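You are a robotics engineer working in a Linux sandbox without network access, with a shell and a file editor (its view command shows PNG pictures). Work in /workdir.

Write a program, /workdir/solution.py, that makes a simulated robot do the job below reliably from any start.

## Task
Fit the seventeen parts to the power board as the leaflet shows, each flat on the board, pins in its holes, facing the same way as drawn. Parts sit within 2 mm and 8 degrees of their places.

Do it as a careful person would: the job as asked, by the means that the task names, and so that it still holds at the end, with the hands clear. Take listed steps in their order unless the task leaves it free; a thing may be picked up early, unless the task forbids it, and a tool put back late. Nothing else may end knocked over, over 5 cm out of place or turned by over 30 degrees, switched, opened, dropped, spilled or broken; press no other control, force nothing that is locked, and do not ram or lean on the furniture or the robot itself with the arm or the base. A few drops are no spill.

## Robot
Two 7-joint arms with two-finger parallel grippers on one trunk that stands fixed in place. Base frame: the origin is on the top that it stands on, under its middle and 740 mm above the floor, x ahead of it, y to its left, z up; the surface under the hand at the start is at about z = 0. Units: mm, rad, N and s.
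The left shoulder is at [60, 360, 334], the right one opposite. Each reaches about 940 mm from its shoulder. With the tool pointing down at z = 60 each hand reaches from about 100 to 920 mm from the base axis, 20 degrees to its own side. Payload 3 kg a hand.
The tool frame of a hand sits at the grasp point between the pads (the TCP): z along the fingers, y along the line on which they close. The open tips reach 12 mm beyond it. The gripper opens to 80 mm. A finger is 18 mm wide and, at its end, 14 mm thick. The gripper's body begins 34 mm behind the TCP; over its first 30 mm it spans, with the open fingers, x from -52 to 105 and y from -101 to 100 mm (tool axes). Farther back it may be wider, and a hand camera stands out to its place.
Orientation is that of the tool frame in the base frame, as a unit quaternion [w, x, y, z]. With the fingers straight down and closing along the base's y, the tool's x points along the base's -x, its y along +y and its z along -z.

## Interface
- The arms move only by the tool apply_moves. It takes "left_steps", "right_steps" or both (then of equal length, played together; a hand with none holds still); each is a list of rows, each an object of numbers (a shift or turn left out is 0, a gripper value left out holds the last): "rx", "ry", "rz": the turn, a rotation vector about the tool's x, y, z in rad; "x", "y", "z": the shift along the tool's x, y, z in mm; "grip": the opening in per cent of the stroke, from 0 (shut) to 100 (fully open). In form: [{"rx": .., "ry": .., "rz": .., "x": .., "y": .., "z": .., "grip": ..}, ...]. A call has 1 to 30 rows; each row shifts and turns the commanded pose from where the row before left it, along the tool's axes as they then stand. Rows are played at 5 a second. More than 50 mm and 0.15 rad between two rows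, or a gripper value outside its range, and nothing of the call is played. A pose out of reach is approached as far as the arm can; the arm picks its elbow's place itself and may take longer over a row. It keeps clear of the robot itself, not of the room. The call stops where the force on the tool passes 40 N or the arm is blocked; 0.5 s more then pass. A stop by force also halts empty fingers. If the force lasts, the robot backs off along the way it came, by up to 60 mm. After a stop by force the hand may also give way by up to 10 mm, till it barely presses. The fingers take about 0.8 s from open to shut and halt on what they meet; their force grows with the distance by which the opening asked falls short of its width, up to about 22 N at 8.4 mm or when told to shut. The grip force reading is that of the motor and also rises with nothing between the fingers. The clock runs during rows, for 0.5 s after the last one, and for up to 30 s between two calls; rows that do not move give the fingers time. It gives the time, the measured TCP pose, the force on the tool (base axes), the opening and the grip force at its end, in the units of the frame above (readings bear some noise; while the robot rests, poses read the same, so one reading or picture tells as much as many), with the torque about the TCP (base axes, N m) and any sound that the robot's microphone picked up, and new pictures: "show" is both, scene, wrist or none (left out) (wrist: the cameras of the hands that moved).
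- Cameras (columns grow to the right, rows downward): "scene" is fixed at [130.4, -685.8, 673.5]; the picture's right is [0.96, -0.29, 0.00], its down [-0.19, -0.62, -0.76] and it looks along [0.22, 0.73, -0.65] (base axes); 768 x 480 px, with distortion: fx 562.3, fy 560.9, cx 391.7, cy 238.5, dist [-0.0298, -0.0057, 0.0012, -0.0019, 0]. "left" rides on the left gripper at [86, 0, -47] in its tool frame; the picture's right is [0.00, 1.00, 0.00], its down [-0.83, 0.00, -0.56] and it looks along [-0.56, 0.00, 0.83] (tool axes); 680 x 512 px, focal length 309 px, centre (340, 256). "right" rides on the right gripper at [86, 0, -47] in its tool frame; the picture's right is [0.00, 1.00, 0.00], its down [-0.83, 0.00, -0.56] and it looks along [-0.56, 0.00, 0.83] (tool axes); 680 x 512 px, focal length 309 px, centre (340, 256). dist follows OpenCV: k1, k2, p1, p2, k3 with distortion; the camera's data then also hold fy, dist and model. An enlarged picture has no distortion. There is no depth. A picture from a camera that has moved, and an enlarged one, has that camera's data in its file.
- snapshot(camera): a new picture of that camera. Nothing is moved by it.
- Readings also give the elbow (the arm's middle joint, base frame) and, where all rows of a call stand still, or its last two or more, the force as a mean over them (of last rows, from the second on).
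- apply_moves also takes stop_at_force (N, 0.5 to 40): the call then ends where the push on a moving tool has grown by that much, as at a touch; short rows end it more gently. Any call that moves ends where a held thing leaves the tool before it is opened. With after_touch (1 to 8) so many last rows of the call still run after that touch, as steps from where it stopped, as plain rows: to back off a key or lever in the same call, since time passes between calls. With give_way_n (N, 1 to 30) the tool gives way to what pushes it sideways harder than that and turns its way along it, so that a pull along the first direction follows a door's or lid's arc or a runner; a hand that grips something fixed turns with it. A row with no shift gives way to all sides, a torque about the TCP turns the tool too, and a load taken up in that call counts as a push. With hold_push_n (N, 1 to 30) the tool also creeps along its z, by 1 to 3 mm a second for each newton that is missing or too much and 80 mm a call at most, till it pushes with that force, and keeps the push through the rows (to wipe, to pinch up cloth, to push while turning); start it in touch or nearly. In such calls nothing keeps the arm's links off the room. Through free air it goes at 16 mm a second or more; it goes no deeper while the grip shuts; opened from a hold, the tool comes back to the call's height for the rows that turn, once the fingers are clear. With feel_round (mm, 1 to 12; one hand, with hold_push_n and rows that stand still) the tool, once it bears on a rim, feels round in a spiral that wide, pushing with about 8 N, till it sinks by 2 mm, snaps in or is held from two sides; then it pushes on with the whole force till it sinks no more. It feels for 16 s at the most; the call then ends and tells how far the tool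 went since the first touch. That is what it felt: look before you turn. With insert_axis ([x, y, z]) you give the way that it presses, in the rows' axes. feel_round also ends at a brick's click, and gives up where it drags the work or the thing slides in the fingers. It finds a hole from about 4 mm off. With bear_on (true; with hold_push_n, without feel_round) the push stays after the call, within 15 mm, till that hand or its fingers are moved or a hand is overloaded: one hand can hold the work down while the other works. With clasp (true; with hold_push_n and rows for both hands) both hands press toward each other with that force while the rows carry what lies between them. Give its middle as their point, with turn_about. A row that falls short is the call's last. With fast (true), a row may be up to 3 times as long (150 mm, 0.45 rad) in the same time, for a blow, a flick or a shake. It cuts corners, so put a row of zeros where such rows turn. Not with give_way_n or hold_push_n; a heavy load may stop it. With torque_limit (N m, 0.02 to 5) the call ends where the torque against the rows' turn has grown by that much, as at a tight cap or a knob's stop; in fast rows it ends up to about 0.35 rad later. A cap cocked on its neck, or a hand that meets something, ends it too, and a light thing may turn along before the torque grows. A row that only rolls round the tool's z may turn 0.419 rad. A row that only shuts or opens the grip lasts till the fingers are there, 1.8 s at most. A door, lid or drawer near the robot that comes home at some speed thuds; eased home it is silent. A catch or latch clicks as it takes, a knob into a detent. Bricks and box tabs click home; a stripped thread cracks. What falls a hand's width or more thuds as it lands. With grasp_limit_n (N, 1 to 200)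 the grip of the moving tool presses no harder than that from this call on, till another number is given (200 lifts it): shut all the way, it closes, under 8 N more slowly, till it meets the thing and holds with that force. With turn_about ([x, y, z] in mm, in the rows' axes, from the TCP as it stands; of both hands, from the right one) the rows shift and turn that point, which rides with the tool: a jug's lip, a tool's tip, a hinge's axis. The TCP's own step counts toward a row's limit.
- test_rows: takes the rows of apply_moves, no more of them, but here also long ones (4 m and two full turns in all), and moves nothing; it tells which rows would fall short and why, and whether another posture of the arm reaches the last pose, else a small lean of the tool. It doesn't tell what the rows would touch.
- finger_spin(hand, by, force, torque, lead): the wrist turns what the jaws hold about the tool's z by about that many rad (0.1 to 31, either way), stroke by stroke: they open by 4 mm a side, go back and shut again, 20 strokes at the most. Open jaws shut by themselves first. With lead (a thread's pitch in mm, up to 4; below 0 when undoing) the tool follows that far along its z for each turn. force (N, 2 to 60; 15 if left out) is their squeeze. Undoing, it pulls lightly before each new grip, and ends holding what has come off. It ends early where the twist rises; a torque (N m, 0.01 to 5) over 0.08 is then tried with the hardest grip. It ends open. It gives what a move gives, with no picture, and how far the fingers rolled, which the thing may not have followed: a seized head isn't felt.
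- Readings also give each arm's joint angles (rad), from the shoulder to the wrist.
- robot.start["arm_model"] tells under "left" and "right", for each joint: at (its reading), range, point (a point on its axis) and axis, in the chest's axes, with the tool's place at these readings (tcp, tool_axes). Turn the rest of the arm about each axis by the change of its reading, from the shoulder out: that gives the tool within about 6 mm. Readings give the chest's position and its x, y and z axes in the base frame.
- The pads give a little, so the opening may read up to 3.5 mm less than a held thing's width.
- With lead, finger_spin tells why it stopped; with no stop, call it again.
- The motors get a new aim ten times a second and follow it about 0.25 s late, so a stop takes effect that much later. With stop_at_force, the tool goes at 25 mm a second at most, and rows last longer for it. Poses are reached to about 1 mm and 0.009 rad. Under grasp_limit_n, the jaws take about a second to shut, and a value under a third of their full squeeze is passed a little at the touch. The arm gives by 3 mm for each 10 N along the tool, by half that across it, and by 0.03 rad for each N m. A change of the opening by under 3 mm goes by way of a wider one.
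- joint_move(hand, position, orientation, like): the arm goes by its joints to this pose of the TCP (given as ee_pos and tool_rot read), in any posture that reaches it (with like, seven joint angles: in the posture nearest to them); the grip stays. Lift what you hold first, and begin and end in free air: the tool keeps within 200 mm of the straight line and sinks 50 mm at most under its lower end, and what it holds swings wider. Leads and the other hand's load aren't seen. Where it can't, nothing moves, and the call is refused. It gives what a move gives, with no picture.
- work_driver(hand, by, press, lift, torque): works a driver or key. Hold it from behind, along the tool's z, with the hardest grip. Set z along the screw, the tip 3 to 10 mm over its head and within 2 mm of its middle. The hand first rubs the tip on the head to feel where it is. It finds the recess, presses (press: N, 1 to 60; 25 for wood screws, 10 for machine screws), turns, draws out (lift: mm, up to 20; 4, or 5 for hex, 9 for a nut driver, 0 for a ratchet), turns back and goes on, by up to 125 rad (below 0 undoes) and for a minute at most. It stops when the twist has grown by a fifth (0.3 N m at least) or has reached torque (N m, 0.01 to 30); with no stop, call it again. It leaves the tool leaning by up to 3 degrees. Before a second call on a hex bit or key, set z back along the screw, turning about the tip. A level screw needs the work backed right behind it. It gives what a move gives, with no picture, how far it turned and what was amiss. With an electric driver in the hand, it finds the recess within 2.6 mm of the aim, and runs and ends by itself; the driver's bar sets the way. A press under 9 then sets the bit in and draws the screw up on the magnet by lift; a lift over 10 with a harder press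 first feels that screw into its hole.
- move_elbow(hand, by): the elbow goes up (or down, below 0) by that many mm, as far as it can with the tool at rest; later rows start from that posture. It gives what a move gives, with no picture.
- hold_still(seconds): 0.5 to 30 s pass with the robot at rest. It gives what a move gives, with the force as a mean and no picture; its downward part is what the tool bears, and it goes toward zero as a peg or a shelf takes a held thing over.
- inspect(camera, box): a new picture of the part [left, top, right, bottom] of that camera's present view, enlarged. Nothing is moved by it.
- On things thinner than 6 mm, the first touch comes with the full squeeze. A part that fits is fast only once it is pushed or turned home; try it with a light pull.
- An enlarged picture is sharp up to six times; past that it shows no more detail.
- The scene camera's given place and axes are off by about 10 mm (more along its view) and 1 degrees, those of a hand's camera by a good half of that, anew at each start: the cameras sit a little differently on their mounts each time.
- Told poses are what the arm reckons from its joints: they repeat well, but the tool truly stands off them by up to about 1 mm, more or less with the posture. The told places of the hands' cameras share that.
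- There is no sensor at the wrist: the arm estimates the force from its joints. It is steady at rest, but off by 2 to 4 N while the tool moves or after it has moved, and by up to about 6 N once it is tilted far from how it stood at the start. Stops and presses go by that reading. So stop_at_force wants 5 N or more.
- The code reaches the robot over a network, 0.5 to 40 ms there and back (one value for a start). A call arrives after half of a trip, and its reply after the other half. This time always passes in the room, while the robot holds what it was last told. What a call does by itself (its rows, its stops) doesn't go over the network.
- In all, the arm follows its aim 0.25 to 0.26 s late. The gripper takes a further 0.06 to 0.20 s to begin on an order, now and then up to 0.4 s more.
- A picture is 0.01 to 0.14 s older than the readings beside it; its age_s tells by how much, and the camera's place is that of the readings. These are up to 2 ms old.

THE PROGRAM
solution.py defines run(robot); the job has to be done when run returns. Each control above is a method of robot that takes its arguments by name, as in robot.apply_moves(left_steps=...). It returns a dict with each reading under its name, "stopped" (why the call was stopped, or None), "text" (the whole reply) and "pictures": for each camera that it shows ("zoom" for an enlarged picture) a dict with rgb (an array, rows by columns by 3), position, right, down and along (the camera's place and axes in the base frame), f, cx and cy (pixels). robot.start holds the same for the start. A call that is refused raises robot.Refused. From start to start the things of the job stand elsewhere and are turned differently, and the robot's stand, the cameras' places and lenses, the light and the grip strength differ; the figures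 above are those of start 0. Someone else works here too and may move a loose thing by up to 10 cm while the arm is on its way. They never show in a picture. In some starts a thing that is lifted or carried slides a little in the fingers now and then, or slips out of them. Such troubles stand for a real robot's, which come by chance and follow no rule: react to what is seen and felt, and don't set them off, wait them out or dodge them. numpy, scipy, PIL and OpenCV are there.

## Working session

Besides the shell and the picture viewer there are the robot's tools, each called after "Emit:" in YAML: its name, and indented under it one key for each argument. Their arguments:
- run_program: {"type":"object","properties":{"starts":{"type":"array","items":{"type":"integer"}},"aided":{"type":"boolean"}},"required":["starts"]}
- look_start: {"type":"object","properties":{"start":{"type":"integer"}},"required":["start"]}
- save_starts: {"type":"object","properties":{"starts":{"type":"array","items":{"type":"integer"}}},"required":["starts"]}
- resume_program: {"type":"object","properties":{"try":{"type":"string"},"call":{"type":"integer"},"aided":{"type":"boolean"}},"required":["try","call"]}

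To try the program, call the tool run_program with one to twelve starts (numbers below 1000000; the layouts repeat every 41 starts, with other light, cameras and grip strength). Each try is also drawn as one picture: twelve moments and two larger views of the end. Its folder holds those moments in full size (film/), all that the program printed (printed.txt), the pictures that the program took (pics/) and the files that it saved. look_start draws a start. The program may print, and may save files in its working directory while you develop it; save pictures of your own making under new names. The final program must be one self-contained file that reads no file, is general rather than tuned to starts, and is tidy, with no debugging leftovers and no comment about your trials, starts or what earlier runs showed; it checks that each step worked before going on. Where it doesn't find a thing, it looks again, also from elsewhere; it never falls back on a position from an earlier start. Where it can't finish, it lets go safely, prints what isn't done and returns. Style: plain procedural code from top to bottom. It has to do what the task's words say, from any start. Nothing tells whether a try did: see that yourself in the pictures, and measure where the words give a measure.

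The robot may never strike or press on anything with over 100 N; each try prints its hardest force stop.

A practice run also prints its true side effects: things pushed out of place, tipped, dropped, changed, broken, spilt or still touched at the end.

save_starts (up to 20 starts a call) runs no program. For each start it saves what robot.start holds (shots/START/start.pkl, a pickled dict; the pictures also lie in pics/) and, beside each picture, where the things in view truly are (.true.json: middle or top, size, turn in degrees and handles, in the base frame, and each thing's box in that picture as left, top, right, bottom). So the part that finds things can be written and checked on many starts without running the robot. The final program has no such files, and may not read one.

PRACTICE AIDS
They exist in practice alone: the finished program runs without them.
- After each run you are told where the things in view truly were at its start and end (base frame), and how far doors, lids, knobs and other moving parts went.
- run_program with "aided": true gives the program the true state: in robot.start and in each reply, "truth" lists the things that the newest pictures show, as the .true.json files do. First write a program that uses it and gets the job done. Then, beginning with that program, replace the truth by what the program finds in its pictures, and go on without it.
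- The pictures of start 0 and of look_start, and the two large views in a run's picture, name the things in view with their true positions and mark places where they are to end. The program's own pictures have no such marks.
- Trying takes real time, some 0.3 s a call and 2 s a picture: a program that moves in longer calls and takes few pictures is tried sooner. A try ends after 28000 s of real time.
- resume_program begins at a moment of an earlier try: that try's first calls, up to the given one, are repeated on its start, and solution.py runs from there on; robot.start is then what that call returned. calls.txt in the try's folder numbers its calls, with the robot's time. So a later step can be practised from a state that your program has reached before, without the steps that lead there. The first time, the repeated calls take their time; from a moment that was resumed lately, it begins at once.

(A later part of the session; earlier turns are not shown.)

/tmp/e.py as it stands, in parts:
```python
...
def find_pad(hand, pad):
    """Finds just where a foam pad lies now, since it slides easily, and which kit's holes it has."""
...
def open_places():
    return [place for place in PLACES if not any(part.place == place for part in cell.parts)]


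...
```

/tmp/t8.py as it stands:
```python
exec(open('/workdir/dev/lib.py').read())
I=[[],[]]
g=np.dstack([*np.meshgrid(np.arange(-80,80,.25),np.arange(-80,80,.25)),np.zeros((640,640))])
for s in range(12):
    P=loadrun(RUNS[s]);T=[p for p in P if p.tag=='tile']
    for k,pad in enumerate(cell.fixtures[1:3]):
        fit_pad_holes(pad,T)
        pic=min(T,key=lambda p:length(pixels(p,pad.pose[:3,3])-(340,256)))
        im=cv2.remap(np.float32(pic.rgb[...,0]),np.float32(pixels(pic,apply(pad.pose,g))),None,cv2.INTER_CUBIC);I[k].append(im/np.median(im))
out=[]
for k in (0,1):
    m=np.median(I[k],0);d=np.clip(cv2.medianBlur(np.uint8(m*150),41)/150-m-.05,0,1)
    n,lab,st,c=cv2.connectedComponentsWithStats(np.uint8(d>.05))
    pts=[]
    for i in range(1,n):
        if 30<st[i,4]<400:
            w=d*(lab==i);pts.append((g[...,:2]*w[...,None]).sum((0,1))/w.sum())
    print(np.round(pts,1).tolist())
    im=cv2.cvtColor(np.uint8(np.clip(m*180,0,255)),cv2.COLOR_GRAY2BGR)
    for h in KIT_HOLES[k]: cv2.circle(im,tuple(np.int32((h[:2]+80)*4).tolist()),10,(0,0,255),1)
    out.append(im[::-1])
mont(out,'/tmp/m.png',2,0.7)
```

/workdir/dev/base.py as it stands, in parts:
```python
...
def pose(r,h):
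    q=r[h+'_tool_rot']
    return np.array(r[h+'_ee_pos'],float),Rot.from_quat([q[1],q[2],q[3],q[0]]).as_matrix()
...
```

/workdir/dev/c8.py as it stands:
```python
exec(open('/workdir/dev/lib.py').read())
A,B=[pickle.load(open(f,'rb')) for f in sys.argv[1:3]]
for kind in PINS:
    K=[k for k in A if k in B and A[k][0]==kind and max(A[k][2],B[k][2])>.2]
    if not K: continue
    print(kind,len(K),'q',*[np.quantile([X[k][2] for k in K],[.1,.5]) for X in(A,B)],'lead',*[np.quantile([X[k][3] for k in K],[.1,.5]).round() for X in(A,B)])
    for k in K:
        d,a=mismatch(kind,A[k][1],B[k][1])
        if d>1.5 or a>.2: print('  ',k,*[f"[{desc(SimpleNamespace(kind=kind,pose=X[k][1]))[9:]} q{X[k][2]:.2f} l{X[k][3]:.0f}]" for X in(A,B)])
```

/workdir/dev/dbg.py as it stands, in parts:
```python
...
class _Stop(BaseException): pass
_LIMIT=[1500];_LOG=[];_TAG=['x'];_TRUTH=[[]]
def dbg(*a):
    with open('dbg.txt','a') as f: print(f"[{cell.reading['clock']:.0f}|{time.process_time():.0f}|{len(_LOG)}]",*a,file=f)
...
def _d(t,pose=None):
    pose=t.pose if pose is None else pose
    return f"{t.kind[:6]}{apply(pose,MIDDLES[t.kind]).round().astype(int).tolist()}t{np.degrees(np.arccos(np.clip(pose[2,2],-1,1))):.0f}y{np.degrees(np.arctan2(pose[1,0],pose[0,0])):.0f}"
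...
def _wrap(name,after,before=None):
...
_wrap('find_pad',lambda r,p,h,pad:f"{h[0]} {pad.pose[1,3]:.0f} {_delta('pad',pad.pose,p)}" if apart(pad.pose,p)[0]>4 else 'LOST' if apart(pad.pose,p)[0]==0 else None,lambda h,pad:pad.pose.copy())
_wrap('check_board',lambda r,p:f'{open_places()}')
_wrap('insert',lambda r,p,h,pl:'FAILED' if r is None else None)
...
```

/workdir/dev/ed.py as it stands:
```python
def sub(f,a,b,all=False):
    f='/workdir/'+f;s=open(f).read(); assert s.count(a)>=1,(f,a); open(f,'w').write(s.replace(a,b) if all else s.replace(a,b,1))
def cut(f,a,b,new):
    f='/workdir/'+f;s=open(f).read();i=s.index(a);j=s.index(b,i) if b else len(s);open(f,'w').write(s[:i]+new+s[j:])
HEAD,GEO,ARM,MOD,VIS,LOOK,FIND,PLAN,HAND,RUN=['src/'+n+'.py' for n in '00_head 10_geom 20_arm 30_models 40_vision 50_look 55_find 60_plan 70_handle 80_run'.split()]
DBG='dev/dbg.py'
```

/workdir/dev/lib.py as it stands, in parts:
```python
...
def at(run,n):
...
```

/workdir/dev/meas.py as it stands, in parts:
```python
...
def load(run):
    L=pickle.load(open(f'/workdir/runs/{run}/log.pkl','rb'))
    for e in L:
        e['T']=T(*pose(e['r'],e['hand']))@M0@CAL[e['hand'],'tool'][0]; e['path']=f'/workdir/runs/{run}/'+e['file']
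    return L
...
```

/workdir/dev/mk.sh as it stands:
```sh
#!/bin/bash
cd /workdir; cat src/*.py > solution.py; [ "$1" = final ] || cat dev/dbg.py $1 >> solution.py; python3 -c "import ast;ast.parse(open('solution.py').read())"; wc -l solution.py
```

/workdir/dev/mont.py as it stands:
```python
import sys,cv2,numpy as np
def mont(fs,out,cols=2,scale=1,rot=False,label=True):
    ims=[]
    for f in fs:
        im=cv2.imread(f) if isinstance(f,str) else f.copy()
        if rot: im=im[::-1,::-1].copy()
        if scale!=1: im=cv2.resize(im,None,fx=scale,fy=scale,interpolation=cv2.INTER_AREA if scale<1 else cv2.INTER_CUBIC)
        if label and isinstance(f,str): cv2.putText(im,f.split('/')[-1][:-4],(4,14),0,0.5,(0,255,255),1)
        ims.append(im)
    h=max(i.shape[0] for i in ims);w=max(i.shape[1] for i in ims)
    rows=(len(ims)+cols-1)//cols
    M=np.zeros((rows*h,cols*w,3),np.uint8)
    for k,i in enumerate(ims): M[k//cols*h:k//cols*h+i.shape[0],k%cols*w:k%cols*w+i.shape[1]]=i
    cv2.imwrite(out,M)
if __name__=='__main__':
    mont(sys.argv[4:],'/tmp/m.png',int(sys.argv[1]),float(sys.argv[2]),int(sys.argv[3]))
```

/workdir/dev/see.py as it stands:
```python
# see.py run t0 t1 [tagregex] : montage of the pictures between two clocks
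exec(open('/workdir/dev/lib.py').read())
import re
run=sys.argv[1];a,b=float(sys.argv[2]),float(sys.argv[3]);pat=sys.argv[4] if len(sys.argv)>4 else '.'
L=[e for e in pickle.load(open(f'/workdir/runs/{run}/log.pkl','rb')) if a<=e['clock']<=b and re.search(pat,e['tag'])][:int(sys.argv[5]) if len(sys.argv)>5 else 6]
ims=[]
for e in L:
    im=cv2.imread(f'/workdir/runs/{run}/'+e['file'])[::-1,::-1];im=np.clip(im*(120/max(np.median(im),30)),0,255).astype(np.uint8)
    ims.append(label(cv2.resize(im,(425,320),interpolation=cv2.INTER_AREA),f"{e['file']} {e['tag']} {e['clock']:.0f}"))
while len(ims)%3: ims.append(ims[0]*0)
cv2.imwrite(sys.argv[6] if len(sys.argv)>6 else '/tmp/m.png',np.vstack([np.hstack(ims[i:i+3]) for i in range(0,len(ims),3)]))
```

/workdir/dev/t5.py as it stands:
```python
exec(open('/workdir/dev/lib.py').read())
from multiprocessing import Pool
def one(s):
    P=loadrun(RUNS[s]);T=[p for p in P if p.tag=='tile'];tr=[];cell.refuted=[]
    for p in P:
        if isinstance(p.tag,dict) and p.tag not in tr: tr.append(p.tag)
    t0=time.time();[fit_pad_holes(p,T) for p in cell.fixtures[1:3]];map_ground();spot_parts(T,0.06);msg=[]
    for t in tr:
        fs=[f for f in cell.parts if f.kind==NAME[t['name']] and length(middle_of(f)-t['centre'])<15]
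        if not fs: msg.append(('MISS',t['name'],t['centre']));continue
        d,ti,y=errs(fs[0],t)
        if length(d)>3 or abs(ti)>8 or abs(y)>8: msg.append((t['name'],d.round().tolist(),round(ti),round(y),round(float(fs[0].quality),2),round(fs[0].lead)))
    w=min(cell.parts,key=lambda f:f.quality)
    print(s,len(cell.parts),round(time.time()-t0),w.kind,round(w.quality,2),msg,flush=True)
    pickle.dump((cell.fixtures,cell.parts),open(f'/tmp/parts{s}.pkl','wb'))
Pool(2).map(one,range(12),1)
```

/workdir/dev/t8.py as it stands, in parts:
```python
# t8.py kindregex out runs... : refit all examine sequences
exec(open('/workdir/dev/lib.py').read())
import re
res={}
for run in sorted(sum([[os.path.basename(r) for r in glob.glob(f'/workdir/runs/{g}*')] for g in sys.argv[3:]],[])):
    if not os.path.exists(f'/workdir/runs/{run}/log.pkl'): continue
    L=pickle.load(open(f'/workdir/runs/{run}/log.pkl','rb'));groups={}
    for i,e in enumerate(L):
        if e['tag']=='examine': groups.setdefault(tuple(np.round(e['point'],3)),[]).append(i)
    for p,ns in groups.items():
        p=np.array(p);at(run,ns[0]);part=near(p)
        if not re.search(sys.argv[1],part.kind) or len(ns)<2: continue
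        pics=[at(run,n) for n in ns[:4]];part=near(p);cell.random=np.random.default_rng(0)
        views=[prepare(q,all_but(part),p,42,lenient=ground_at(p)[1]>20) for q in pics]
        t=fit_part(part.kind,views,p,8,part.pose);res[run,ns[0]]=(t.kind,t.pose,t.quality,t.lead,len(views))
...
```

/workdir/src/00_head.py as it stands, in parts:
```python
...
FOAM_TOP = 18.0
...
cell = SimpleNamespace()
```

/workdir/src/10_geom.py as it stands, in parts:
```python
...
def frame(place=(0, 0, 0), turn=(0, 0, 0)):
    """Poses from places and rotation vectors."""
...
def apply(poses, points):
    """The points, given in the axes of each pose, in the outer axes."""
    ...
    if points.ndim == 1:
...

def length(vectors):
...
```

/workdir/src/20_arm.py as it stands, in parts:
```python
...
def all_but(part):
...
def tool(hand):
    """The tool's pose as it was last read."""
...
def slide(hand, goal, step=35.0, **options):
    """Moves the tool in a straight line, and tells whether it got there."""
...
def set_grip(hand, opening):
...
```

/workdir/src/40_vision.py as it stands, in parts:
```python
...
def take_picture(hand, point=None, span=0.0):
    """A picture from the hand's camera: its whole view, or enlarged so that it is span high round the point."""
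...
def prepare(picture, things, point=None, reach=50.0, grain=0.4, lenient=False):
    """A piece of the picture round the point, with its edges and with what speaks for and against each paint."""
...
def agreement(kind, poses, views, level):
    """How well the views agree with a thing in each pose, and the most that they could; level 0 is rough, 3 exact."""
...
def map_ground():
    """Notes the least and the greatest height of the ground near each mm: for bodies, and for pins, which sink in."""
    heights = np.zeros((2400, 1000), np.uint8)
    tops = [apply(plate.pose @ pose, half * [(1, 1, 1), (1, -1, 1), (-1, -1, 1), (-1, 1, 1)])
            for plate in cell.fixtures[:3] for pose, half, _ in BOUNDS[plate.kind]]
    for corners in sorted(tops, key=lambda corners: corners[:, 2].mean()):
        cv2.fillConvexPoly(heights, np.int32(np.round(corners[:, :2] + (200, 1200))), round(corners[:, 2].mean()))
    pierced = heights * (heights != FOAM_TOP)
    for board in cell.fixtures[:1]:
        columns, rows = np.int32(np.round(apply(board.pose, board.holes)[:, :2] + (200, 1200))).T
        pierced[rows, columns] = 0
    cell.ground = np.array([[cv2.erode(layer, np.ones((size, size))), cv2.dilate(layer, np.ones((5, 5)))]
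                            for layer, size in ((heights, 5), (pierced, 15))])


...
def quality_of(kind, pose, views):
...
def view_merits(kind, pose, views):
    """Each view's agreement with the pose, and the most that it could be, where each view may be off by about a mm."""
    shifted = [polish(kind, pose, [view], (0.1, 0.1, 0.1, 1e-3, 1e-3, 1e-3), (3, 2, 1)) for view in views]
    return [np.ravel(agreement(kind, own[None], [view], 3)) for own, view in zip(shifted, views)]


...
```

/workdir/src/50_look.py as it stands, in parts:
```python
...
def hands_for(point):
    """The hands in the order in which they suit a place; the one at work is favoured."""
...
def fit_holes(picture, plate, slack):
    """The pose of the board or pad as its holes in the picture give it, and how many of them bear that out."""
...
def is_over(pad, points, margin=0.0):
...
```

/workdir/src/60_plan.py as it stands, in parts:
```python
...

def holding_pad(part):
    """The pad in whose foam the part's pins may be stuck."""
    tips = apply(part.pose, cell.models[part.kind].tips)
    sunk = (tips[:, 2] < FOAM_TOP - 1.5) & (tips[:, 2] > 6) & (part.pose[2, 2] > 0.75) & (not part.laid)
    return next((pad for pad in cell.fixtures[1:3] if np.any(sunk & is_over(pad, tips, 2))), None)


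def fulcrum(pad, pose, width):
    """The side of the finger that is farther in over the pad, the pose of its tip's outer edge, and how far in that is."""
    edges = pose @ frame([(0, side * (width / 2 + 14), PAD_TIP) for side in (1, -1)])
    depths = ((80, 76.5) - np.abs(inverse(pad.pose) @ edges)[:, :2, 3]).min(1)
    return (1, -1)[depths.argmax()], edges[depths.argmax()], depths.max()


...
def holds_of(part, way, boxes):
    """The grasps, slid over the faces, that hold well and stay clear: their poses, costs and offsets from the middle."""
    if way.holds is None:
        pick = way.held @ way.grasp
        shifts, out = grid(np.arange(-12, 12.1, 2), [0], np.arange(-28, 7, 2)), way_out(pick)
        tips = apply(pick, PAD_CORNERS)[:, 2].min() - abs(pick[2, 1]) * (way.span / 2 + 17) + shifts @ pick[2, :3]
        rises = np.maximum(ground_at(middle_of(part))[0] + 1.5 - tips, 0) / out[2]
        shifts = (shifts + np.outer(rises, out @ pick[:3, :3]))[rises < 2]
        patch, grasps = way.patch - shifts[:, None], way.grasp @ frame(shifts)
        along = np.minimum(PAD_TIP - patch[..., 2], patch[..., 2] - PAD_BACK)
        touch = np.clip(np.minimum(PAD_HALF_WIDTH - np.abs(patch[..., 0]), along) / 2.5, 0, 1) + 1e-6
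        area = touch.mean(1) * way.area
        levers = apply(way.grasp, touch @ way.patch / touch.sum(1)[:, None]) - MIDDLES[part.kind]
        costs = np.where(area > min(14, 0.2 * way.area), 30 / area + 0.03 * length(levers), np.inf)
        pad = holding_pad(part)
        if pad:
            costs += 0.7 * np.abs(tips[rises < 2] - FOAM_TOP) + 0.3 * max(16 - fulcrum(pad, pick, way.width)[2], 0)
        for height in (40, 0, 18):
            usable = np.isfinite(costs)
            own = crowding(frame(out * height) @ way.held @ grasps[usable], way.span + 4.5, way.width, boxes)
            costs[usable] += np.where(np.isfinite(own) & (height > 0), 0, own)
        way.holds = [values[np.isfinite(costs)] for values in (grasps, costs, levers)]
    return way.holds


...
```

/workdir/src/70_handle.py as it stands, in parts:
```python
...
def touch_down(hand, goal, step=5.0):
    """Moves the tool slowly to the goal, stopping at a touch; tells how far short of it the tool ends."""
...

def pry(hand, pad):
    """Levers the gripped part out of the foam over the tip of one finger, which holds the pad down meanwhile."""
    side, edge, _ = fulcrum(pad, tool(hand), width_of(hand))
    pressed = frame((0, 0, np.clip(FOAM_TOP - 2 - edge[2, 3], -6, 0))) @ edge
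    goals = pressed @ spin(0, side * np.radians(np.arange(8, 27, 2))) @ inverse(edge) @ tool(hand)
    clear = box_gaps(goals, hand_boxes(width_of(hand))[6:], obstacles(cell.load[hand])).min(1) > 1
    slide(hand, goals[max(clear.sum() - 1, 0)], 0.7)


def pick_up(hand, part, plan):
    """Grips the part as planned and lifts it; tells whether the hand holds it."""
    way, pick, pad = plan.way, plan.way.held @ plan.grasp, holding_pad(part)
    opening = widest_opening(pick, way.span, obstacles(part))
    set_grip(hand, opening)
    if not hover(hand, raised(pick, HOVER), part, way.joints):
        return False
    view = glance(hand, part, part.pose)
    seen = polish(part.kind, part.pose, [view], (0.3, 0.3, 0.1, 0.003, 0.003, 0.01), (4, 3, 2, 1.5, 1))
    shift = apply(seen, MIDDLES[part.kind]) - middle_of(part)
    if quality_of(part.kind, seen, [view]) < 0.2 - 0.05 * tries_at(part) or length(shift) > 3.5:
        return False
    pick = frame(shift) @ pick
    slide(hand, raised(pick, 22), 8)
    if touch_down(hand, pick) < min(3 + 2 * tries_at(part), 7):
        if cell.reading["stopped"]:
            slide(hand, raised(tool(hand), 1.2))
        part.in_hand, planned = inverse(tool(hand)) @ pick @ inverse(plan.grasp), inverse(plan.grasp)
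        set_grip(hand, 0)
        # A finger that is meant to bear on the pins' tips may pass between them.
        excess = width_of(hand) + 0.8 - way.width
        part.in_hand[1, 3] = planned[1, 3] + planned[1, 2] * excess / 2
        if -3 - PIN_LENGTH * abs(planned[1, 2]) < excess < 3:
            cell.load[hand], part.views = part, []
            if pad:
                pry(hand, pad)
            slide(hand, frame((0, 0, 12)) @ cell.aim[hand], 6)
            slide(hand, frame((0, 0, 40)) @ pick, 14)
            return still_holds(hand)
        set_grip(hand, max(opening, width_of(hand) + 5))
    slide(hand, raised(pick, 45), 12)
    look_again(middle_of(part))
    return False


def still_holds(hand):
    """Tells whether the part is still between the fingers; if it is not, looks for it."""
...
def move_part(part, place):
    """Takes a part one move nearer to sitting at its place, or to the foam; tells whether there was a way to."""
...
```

View /tmp/m.png

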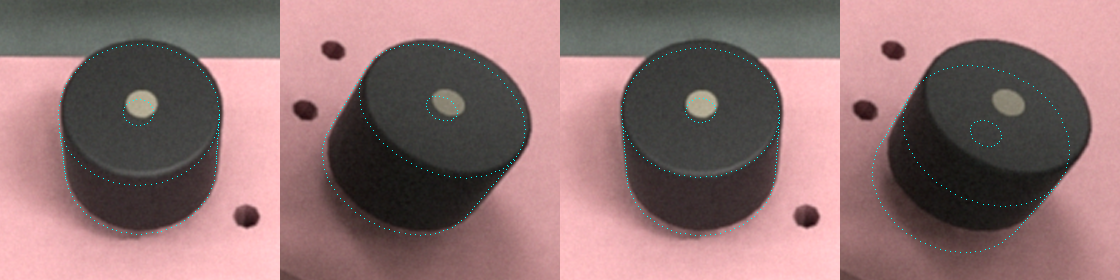

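```bash
cd /workdir; python3 - <<'E'
exec(open('/workdir/dev/ed.py').read())
sub(VIS,'''    return [np.ravel(agreement(kind, own[None], [view], 3)) for own, view in zip(shifted, views)]''',
'''    return [np.mean(agreement(kind, np.array([pose, own]), [view], 3), 1) for own, view in zip(shifted, views)]''')
E
python3 dev/t8.py 'relay|sock|buzz' /tmp/b1.pkl 014 016 & python3 dev/t8.py 'term|choke|cap|trans|sink' /tmp/b2.pkl 014 016; wait; for b in b1 b2; do python3 dev/c8.py /tmp/a0.pkl /tmp/$b.pkl | cut -c1-190; done
```

```text
207
239
buzzer 20 q [0.61 0.8 ] [0.66 0.82] lead [21. 30.] [14. 32.]
   ('014_start6', 43) [[ 387.2 -212.5   26.1] yaw -148.6 tilt 1.3 q0.83 l29] [[ 388.2 -212.5   22. ] yaw -71.8 tilt 3.6 q0.84 l15]
white socket 28 q [0.51 0.63] [0.54 0.64] lead [15. 29.] [19. 31.]
red socket 53 q [0.49 0.59] [0.53 0.62] lead [16. 26.] [18. 27.]
relay 95 q [0.44 0.6 ] [0.45 0.63] lead [17. 79.] [17. 83.]
terminal block 123 q [0.59 0.7 ] [0.62 0.72] lead [22. 44.] [23. 45.]
choke 9 q [0.42 0.49] [0.44 0.5 ] lead [134. 159.] [138. 161.]
film capacitor 55 q [0.53 0.77] [0.54 0.79] lead [15. 20.] [15. 20.]
transformer 13 q [0.39 0.52] [0.42 0.52] lead [21. 39.] [21. 40.]
can capacitor 15 q [0.68 0.76] [0.69 0.77] lead [16. 28.] [17. 30.]
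heat sink 18 q [0.46 0.54] [0.51 0.55] lead [14. 24.] [14. 23.]
```

```bash
cd /workdir; python3 - <<'E'
exec(open('/workdir/dev/ed.py').read())
sub(VIS,'cv2.dilate(layer, np.ones((5, 5)))]','cv2.dilate(heights, np.ones((5, 5)))]')
E
python3 dev/t8.py 'sock|buzz' /tmp/b1.pkl 014 016 & python3 dev/t8.py 'relay' /tmp/b2.pkl 014 016; wait; for b in b1 b2; do python3 dev/c8.py /tmp/a0.pkl /tmp/$b.pkl | cut -c1-190; done; python3 dev/t5.py 2>&1 | cut -c1-260
```

```text
107
100
buzzer 20 q [0.61 0.8 ] [0.66 0.82] lead [21. 30.] [25. 32.]
white socket 28 q [0.51 0.63] [0.54 0.64] lead [15. 29.] [19. 30.]
red socket 53 q [0.49 0.59] [0.53 0.62] lead [16. 26.] [18. 27.]
relay 95 q [0.44 0.6 ] [0.45 0.63] lead [17. 79.] [17. 83.]
0 17 29 transformer 0.46 [('wide white socket', [-0.0, 1.0, -1.0], 13, 0, 0.63, 11)]
1 17 45 relay 0.24 []
2 17 23 relay 0.29 []
3 17 21 transformer 0.38 []
5 17 17 choke 0.48 []
4 17 44 heat sink 0.27 [('heat sink', [-1.0, 3.0, 1.0], 1, -1, 0.27, 6), ('striped relay', [-1.0, 3.0, 0.0], 1, 1, 0.65, 99), ('terminal block', [-1.0, 3.0, 1.0], -1, 0, 0.7, 34)]
7 17 18 terminal block 0.28 []
8 17 17 transformer 0.43 []
6 17 55 choke 0.18 []
9 17 20 transformer 0.45 []
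10 17 30 relay 0.23 []
11 17 21 transformer 0.38 [('terminal block', [-0.0, -2.0, 0.0], 9, 1, 0.57, 18)]
```

```bash
cd /workdir; grep -n "dim red\|def view_merits\|cv2.dilate(heights\|pierced = " src/*.py | cut -c1-150; grep -n "housing" src/*.py; cat > /tmp/a.py <<'E'
exec(open('/workdir/dev/lib.py').read())
for run in ('016_start2','016_start11','016_start0'):
    L=pickle.load(open(f'/workdir/runs/{run}/log.pkl','rb'))
    for n,e in enumerate(L):
        if e['tag'] in('lifted','pry0','pry1'):
            p=at(run,n);pad=min(cell.fixtures[1:3],key=lambda q:length(q.pose[:3,3]-p.tool[:3,3]))
            v=prepare(p,[t for t in all_but(None) if t is not pad],pad.pose[:3,3],1000,1.2,True)
            print(run,n,e['tag'],round(quality_of('pad',pad.pose,[v]),2),fit_holes(p,pad,(3,3,.1,1e-4,1e-4,.03))[1])
E
python3 /tmp/a.py
```

```text
src/30_models.py:38:    "red socket": [block("red", 14, 9.8, (0, 12.8)), block("dim red", 12.2, 8, (11, 12.85))],
src/30_models.py:87:    "dim ivory": (42, 60, 0.06, 0.35, 0.2, 9.0), "dim red": (3, 12, 0.5, 1.0, 0.05, 1.4),
src/40_vision.py:177:    pierced = heights * (heights != FOAM_TOP)
src/40_vision.py:181:    cell.ground = np.array([[cv2.erode(layer, np.ones((size, size))), cv2.dilate(heights, np.ones((5, 5)))]
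src/40_vision.py:308:def view_merits(kind, pose, views):
016_start2 39 lifted -0.43 1
016_start11 37 pry0 0.53 11
016_start11 38 pry1 0.49 9
016_start11 39 lifted 0.66 15
016_start11 44 lifted 0.0 0
016_start0 37 pry0 0.46 7
016_start0 38 pry1 0.43 3
016_start0 39 lifted 0.57 15
016_start0 44 lifted 0.0 0
```

```bash
cd /workdir; python3 - <<'E'
exec(open('/workdir/dev/ed.py').read())
sub(HAND,'''def pick_up(hand, part, plan):
    """Grips the part as planned and lifts it; tells whether the hand holds it."""
    way, pick, pad = plan.way, plan.way.held @ plan.grasp, holding_pad(part)
''','''def flatness(hand, pad):
    """How well the hand's view agrees with the pad lying flat where it is known to be."""
    return quality_of("pad", pad.pose, [prepare(take_picture(hand), all_but(pad), tool(hand)[:3, 3], 1000, 0.5, True)])


def lift_out(hand, pad, flat):
    """Lifts the gripped part and tells whether it came free; where the pad comes up too, sets it down and pries."""
    start = cell.aim[hand]
    for attempt in range(3):
        if attempt or is_stuck(cell.load[hand]):
            pry(hand, pad)
        slide(hand, frame((0, 0, 12)) @ cell.aim[hand], 6)
        slide(hand, frame((0, 0, 40)) @ start, 14)
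        if pad is None or flatness(hand, pad) > flat - 0.25:
            return True
        touch_down(hand, start)
    return False


def pick_up(hand, part, plan):
    """Grips the part as planned and lifts it; tells whether the hand holds it."""
    way, pick, pad = plan.way, plan.way.held @ plan.grasp, pad_under(part)
''')
sub(HAND,'''    pick = frame(shift) @ pick
''','''    pick, flat = frame(shift) @ pick, pad and flatness(hand, pad)
''')
cut(HAND,'''            if pad:
                pry(hand, pad)''','''        set_grip(hand, max(opening''','''            if lift_out(hand, pad, flat):
                return still_holds(hand)
            cell.load[hand] = None
''')
cut(PLAN,'def holding_pad(','def fulcrum(','''def pad_under(part):
    """The pad on which a part was found and has not been moved since."""
    tips = apply(part.pose, cell.models[part.kind].tips)
    return next((pad for pad in cell.fixtures[1:3] if not part.laid and is_over(pad, tips, 2).any()), None)


def is_stuck(part):
    """Whether the part was found with its pins sunk in the foam, which may hold them fast."""
    tips, pad = apply(part.pose, cell.models[part.kind].tips), pad_under(part)
    return pad and part.pose[2, 2] > 0.75 and np.any((tips[:, 2] < FOAM_TOP - 1.5) & (tips[:, 2] > 6) & is_over(pad, tips, 2))


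''')
sub(PLAN,'''        pad = holding_pad(part)
        if pad:
            costs += 0.7 * np.abs(tips[rises < 2] - FOAM_TOP) + 0.3 * max(16 - fulcrum(pad, pick, way.width)[2], 0)
''','''        if is_stuck(part):
            costs += 0.7 * np.abs(tips[rises < 2] - FOAM_TOP) + 0.3 * max(16 - fulcrum(pad_under(part), pick, way.width)[2], 0)
''')
sub(DBG,"_wrap('check_board'","_wrap('lift_out',lambda r,p,*a:None if r else 'FAILED')\n_wrap('check_board'")
E
sed -n '/^def pick_up/,/^def still_holds/p' src/70_handle.py | tail -22
cat > /tmp/x.py <<'E'
_LIMIT[0]=420
_st=is_stuck
def clear_arm_feet():
    for part in list(cell.parts):
        if pad_under(part): dbg('CAND',_d(part),is_stuck(part))
    for part in list(cell.parts):
        if is_stuck(part):
            place=[p for p in open_places() if p[0]==part.kind][0]
            for _ in range(2):
                if part.place or not any(part is q for q in cell.parts): break
                move_part(part,place)
    for pad in cell.fixtures[1:3]: find_pad(hands_for(pad.pose[:3,3])[0],pad)
    raise _Stop()
def is_stuck(part):
    return _st(part) and not (part.kind=='relay' and _TAG[0]=='lift_out')
E
dev/mk.sh /tmp/x.py
```

```text
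    pick, flat = frame(shift) @ pick, pad and flatness(hand, pad)
    slide(hand, raised(pick, 22), 8)
    if touch_down(hand, pick) < min(3 + 2 * tries_at(part), 7):
        if cell.reading["stopped"]:
            slide(hand, raised(tool(hand), 1.2))
        part.in_hand, planned = inverse(tool(hand)) @ pick @ inverse(plan.grasp), inverse(plan.grasp)
        set_grip(hand, 0)
        # A finger that is meant to bear on the pins' tips may pass between them.
        excess = width_of(hand) + 0.8 - way.width
        part.in_hand[1, 3] = planned[1, 3] + planned[1, 2] * excess / 2
        if -3 - PIN_LENGTH * abs(planned[1, 2]) < excess < 3:
            cell.load[hand], part.views = part, []
            if lift_out(hand, pad, flat):
                return still_holds(hand)
            cell.load[hand] = None
        set_grip(hand, max(opening, width_of(hand) + 5))
    slide(hand, raised(pick, 45), 12)
    look_again(middle_of(part))
    return False


def still_holds(hand):
2137 solution.py
```

Emit:
run_program:
  starts: [11,2,10]
  aided: true

```text
start 11: the program ran to its end; ended at 176 s after 121 calls; force stops 0; side effects: none; picture: runs/017_start11/film.png
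truly, at the start (base frame, mm): heat sink middle [208.0, -232.0, 7.0], turned 42.0 degrees; heat sink middle [427.0, -130.0, 7.0], turned 28.0 degrees; transformer middle [197.0, -335.0, 18.0], turned 22.0 degrees; striped relay middle [209.0, -68.0, 11.0], turned -46.0 degrees; striped relay middle [322.0, -34.0, 24.0], turned 27.0 degrees; striped relay middle [465.0, -116.0, 11.0], turned -27.0 degrees; terminal block middle [411.0, -369.0, 7.0], turned 106.0 degrees; terminal block middle [341.0, -222.0, 7.0], turned -174.0 degrees; terminal block middle [232.0, -6.0, 7.0], turned 12.0 degrees; can capacitor middle [207.0, -522.0, 11.0], turned 61.0 degrees; can capacitor middle [167.0, -424.0, 11.0], turned -15.0 degrees; ring choke middle [176.0, -682.0, 15.0], turned -15.0 degrees; film capacitor middle [173.0, -630.0, 6.0], turned -66.0 degrees; film capacitor middle [463.0, -633.0, 6.0], turned 140.0 degrees; round buzzer middle [353.0, -756.0, 8.0], turned 117.0 degrees; wide white socket middle [393.0, -755.0, 9.0], turned 81.0 degrees
truly, at the end (base frame, mm): heat sink middle [208.0, -232.0, 7.0], turned 42.0 degrees; transformer middle [197.0, -335.0, 18.0], turned 22.0 degrees; striped relay middle [312.0, -288.0, 30.0], turned -90.0 degrees; terminal block middle [411.0, -369.0, 7.0], turned 106.0 degrees; terminal block middle [341.0, -222.0, 7.0], turned -174.0 degrees; can capacitor middle [207.0, -522.0, 11.0], turned 61.0 degrees; can capacitor middle [167.0, -424.0, 11.0], turned -15.0 degrees; ring choke middle [176.0, -682.0, 15.0], turned -15.0 degrees; film capacitor middle [463.0, -633.0, 6.0], turned 140.0 degrees; round buzzer middle [353.0, -756.0, 8.0], turned 117.0 degrees; wide white socket middle [393.0, -755.0, 9.0], turned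 81.0 degrees; small red socket middle [230.0, -665.0, 5.0], turned -30.0 degrees; pink kitting pad middle [320.0, -625.0, 9.0], turned -92.0 degrees; leaflet middle [587.0, -374.0, 133.0], turned -92.0 degrees
limit
176 41 47

start 2: the program ran to its end; ended at 159 s after 113 calls; force stops 0; side effects: none; picture: runs/017_start2/film.png
truly, at the start (base frame, mm): heat sink middle [196.0, 239.0, 7.0], turned -46.0 degrees; heat sink middle [434.0, 357.0, 7.0], turned 16.0 degrees; transformer middle [371.0, 522.0, 18.0], turned 64.0 degrees; striped relay middle [312.0, 277.0, 8.0], turned 85.0 degrees; striped relay middle [415.0, 485.0, 11.0], turned 6.0 degrees; striped relay middle [405.0, 298.0, 11.0], turned -4.0 degrees; terminal block middle [220.0, 139.0, 7.0], turned -41.0 degrees; terminal block middle [198.0, 439.0, 7.0], turned -72.0 degrees; terminal block middle [240.0, 290.0, 9.0], turned -175.0 degrees; can capacitor middle [290.0, -239.0, 11.0], turned -6.0 degrees; can capacitor middle [212.0, -190.0, 11.0], turned -166.0 degrees; ring choke middle [208.0, 51.0, 15.0], turned 122.0 degrees; film capacitor middle [248.0, -35.0, 13.0], turned -25.0 degrees; film capacitor middle [413.0, 107.0, 6.0], turned 67.0 degrees; round buzzer middle [436.0, -128.0, 8.0], turned -3.0 degrees; wide white socket middle [366.0, -243.0, 5.0], turned -16.0 degrees
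truly, at the end (base frame, mm): heat sink middle [196.0, 239.0, 7.0], turned -46.0 degrees; heat sink middle [434.0, 357.0, 7.0], turned 16.0 degrees; striped relay middle [312.0, 277.0, 8.0], turned 85.0 degrees; striped relay middle [405.0, 298.0, 11.0], turned -4.0 degrees; terminal block middle [220.0, 139.0, 7.0], turned -41.0 degrees; terminal block middle [198.0, 439.0, 7.0], turned -72.0 degrees; terminal block middle [240.0, 290.0, 9.0], turned -175.0 degrees; can capacitor middle [290.0, -239.0, 11.0], turned -6.0 degrees; can capacitor middle [212.0, -190.0, 11.0], turned -166.0 degrees; ring choke middle [208.0, 51.0, 15.0], turned 122.0 degrees; film capacitor middle [248.0, -35.0, 13.0], turned -25.0 degrees; film capacitor middle [413.0, 107.0, 6.0], turned 67.0 degrees; round buzzer middle [436.0, -128.0, 8.0], turned -3.0 degrees; wide white socket middle [366.0, -243.0, 5.0], turned -16.0 degrees; small red socket middle [381.0, -111.0, 22.0], turned -97.0 degrees; pink kitting pad middle [334.0, -133.0, 9.0], turned -97.0 degrees
limit
159 42 45

start 10: the program ran to its end; ended at 258 s after 175 calls; force stops 0; side effects: none; picture: runs/017_start10/film.png
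truly, at the start (base frame, mm): heat sink middle [450.0, 386.0, 7.0], turned -169.0 degrees; heat sink middle [447.0, 332.0, 7.0], turned 148.0 degrees; transformer middle [175.0, 198.0, 18.0], turned -126.0 degrees; striped relay middle [313.0, 409.0, 11.0], turned 113.0 degrees; striped relay middle [375.0, 181.0, 8.0], turned -117.0 degrees; striped relay middle [223.0, 189.0, 8.0], turned 21.0 degrees; terminal block middle [220.0, 9.0, 7.0], turned 149.0 degrees; terminal block middle [195.0, 96.0, 7.0], turned 28.0 degrees; terminal block middle [414.0, 245.0, 7.0], turned 100.0 degrees; can capacitor middle [423.0, 16.0, 11.0], turned -89.0 degrees; can capacitor middle [343.0, -338.0, 16.0], turned 173.0 degrees; ring choke middle [417.0, -135.0, 15.0], turned 171.0 degrees; film capacitor middle [151.0, -159.0, 6.0], turned 32.0 degrees; film capacitor middle [181.0, -200.0, 26.0], turned 149.0 degrees; round buzzer middle [429.0, -342.0, 8.0], turned -98.0 degrees; wide white socket middle [147.0, -80.0, 9.0], turned 131.0 degrees
truly, at the end (base frame, mm): heat sink middle [450.0, 386.0, 7.0], turned -169.0 degrees; heat sink middle [447.0, 332.0, 7.0], turned 148.0 degrees; transformer middle [175.0, 198.0, 18.0], turned -126.0 degrees; striped relay middle [313.0, 409.0, 11.0], turned 113.0 degrees; striped relay middle [376.0, 178.0, 8.0], turned 121.0 degrees; striped relay middle [222.0, 189.0, 8.0], turned -69.0 degrees; terminal block middle [220.0, 9.0, 7.0], turned 149.0 degrees; terminal block middle [195.0, 96.0, 7.0], turned 28.0 degrees; terminal block middle [414.0, 245.0, 7.0], turned 100.0 degrees; can capacitor middle [423.0, 16.0, 11.0], turned -89.0 degrees; can capacitor middle [343.0, -338.0, 16.0], turned 172.0 degrees; ring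 choke middle [417.0, -135.0, 15.0], turned 171.0 degrees; film capacitor middle [151.0, -159.0, 6.0], turned 32.0 degrees; film capacitor middle [267.0, -2.0, 32.0], turned 90.0 degrees; round buzzer middle [429.0, -342.0, 8.0], turned -98.0 degrees; wide white socket middle [147.0, -80.0, 9.0], turned 131.0 degrees
limit
258 44 62
```

```bash
cd /workdir; for s in 11 2 10; do echo == $s; cut -c1-170 runs/017_start$s/dbg.txt | grep -v "measure_hold\|fit_holes"; done
```

```text
== 11
[93|34|33] survey 17 missing [] weak []
[93|34|33] CAND relay[322, -34, 27]t2y27 True
[93|34|33] -- move 77 relay[322, -34, 27]t2y27
[134|38|36] examine True l relay[322, -34, 27]t1y27 q0.67 l82 moved [1.0, 2.0] ERR[0.3, 0.0, 0.4]t1y0
[147|40|39] touch_down [-0.3  0.1  1.2] F[2.3, 1.0, -3.1] stop
[151|40|39] pry [ 4.2 -7.8  7.7] a26 F[1.2, 2.7, 2.3] w28.1
[153|40|40] pick_up True #85 BOARD c6.3 w29/29 t-1,1>-0 l0 q[0.61, 0.6, 0.35, 0.56] w28.1
[153|40|41] plan_end BOARD c2.2 w29/29 t0,1>1 l-0
[163|40|43] touch_down [-0.1 -0.9  0.9] F[2.2, -2.3, 2.3] 
[165|40|44] press_home [ 0.  -0.4 -0.1] F[1.3, 0.1, 0.6] w28.1
[167|41|45] is_seated True [0.56, 0.41] ERR[-0.2, 0.1, 0.6]t0y-0
== 2
[92|39|33] survey 17 missing [] weak []
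[92|39|33] CAND termin[240, 288, 10]t107y-175 False
[92|39|33] CAND red so[371, -108, 25]t2y86 True
[92|39|33] -- move 80 red so[371, -108, 25]t2y86
[128|40|36] examine True l red so[371, -109, 25]t1y86 q0.72 l29 moved [1.0, 3.0] 
[138|41|38] pry [-5.  -0.9  3.9] a21 F[0.9, 4.1, 11.8] w10.4
[143|41|39] touch_down [ 0.8 -0.  10.6] F[-0.7, 1.2, -2.2] stop
[143|41|39] STOPPED 99 apply_moves stopped in row 7 (left hand): the held thing left the tool; the commanded pose is now the measured one
[145|41|39] pry [-5.2 -1.8  1.1] a12 F[-4.1, -0.9, -0.7] w0.0
[149|41|41] find_pad l -133 [7.8, -0.4, -0.0, -0.0, -0.0, -2.4]
[153|42|43] look_again [ 372. -106.    6.] 17 new ['red so[380, -112, 25]t1y86']
[153|42|43] pick_up False #86 BOARD c4.6 w10/10 t12,0>11 l-0 q[0.73, 0.63, 0.29, 0.38] w0.0
== 10
[96|38|33] survey 17 missing [] weak []
[96|38|33] CAND film c[181, -201, 28]t1y-30 True
[96|38|33] -- move 80 film c[181, -201, 28]t1y-30
[137|40|38] examine True r film c[182, -199, 28]t1y-31 q0.77 l10 moved [2.0, 1.0] ERR[1.0, 0.9, 0.1]t1y-0
[150|41|40] SHORT 99 right [5.05, 0.01] [ 188.2 -195.4   32.4] [-0.48, 0.46, 1.03, 2.84, -0.47, 0.79, 0.16] []
[150|41|40] pry [6.1 0.8 3. ] a16 F[-5.2, -1.7, 24.1] w11.5
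[151|41|40] SHORT 100 right [5.09, 0.01] [ 189.4 -194.8   49.3] [-0.54, 0.44, 1.1, 2.86, -0.44, 0.8, 0.13] []
[152|41|41] pick_up True #90 BOARD c6.7 w11/11 t33,1>34 l-0 q[0.72, 0.68, 0.62] w11.5
[152|41|42] plan_end BOARD c3.1 w12/12 t33,1>34 l-0
[158|41|44] touch_down [-1.  -0.1  3.3] F[-3.2, -1.7, 2.6] stop
[160|41|44] touch_down [-2.  -0.2  7.8] F[-3.5, 0.0, 3.7] stop
[160|41|44] STOPPED 111 apply_moves stopped in row 4 (right hand): it sank and bears again, or is held from two sides; the commanded pose is now the measured one
[166|41|44] feel_for_holes [-0.3  0.4 -0.1] F[0.5, -3.1, 3.0]  it sank and bears again, or is held fro
[169|41|45] touch_down [-0.1  0.6  3.5] F[-0.2, -0.7, 2.8] stop
[171|41|45] touch_down [-0.2  1.1 11.7] F[-0.2, -0.6, 2.9] stop
[171|41|45] STOPPED 116 apply_moves stopped in row 4 (right hand): it sank and bears again, or is held from two sides; the commanded pose is now the measured one
[178|41|45] feel_for_holes [-1.6 -0.5 -5.2] F[-0.8, -2.3, 2.4]  it sank and bears again, or is held fro
[180|41|45] insert FAILED
[180|42|46] plan_end BOARD c4.1 w12/12 t34,1>34 l-0
[190|42|48] touch_down [-0.1  0.   5.3] F[-0.8, -2.2, 2.2] stop
[194|42|49] touch_down [-0.3 -0.3  4.7] F[-1.3, -1.1, 1.5] stop
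[195|42|49] insert FAILED
[195|42|50] plan_end PAD c10.9 w12/12 t34,1>35 l-0
[206|42|52] touch_down [-1.  -0.7  6.3] F[-1.9, -0.7, 2.0] stop
[223|42|52] feel_for_holes [-3.4 -2.1 -4.3] F[2.9, -4.9, 10.0] 
[226|43|53] SHORT 146 right [5.59, 0.01] [316.9 251.1  77.9] [0.67, 1.01, 0.54, 1.35, 0.02, 1.26, 0.9] []
[226|43|54] is_seated True [0.79, 0.79] ERR[0.1, 0.3, 0.1]t0y1
[226|43|54] -- move 147 film c[312, 250, 28]t0y-80
[237|43|55] pick_up True #147 BOARD c1.7 w26/26 t-0,0>-0 l0 q[0.81] w25.2
[237|43|56] plan_end BOARD c0.9 w26/26 t-0,-0>-0 l0
[246|43|58] touch_down [-0.6 -0.2  1.1] F[-0.8, -1.1, 3.2] stop
[248|43|59] press_home [ 0.1  0.  -0.1] F[-1.9, -1.8, 3.1] w25.2
[251|43|60] is_seated True [0.86, 0.87] ERR[1.2, 0.7, 0.3]t0y-0
```

```bash
cd /workdir; python3 dev/see.py 017_start2 129 149 . 6 /tmp/m1.png; python3 dev/see.py 017_start10 151 195 . 6 /tmp/m2.png; python3 -c "
import cv2,numpy as np
cv2.imwrite('/tmp/m.png',np.vstack([cv2.imread(f'/tmp/m{i}.png') for i in (1,2)]))"; sed -n '107,132p' runs/017_start10/calls.txt | cut -c1-260; grep "measure_hold\|fit_holes" runs/017_start10/dbg.txt | head -9 | cut -c1-150
```

```text
107 156.3 s snapshot
108 156.4 s inspect
109 158.5 s apply_moves
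110 160.5 s apply_moves
111 166.0 s apply_moves
112 167.4 s apply_moves
113 167.4 s inspect
114 169.3 s apply_moves
115 170.6 s apply_moves
116 178.0 s apply_moves
117 179.5 s apply_moves
118 179.6 s inspect
119 180.6 s joint_move
120 182.1 s joint_move
121 183.8 s joint_move
122 185.3 s joint_move
123 186.9 s joint_move
124 187.8 s joint_move
125 187.9 s snapshot
126 188.0 s inspect
127 190.0 s apply_moves
128 191.5 s apply_moves
129 191.6 s inspect
130 193.6 s apply_moves
131 195.2 s apply_moves
132 195.2 s inspect
[152|41|42] measure_hold [] [-0.3, -0.0, -0.4, 0.1, 0.4, -0.0] ERR[0.6, 0.8, -0.5]t1y0
[156|41|43] fit_holes 21 [0.5 0.1 0.3]
[156|41|44] measure_hold [] [0.7, -0.3, 0.4, 0.0, 0.4, -0.0] ERR[0.2, 0.4, 5.8]t-4y-0
[167|41|45] measure_hold [] [0.5, -0.1, 0.8, 0.0, -1.0, 0.0] ERR[-0.4, 0.4, 5.4]t-2y-0
[180|42|46] measure_hold [] [-0.0, 0.1, 0.1, 0.0, -0.3, 0.0] ERR[0.3, 0.8, 5.1]t-0y-0
[188|42|47] fit_holes 38 [ 0.2 -0.3  0.4]
[188|42|48] measure_hold [] [0.0, -0.0, 0.3, 0.1, -0.5, -0.0] ERR[2.8, 0.6, 7.6]t-3y-0
[192|42|49] measure_hold [] [-0.0, -0.1, 0.2, 0.1, -0.3, -0.0] ERR[2.3, 1.3, 7.4]t-2y0
[195|42|50] measure_hold [] [-0.1, 0.1, 0.1, 0.0, 0.2, -0.0] ERR[2.3, 0.3, 6.7]t-0y0
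```

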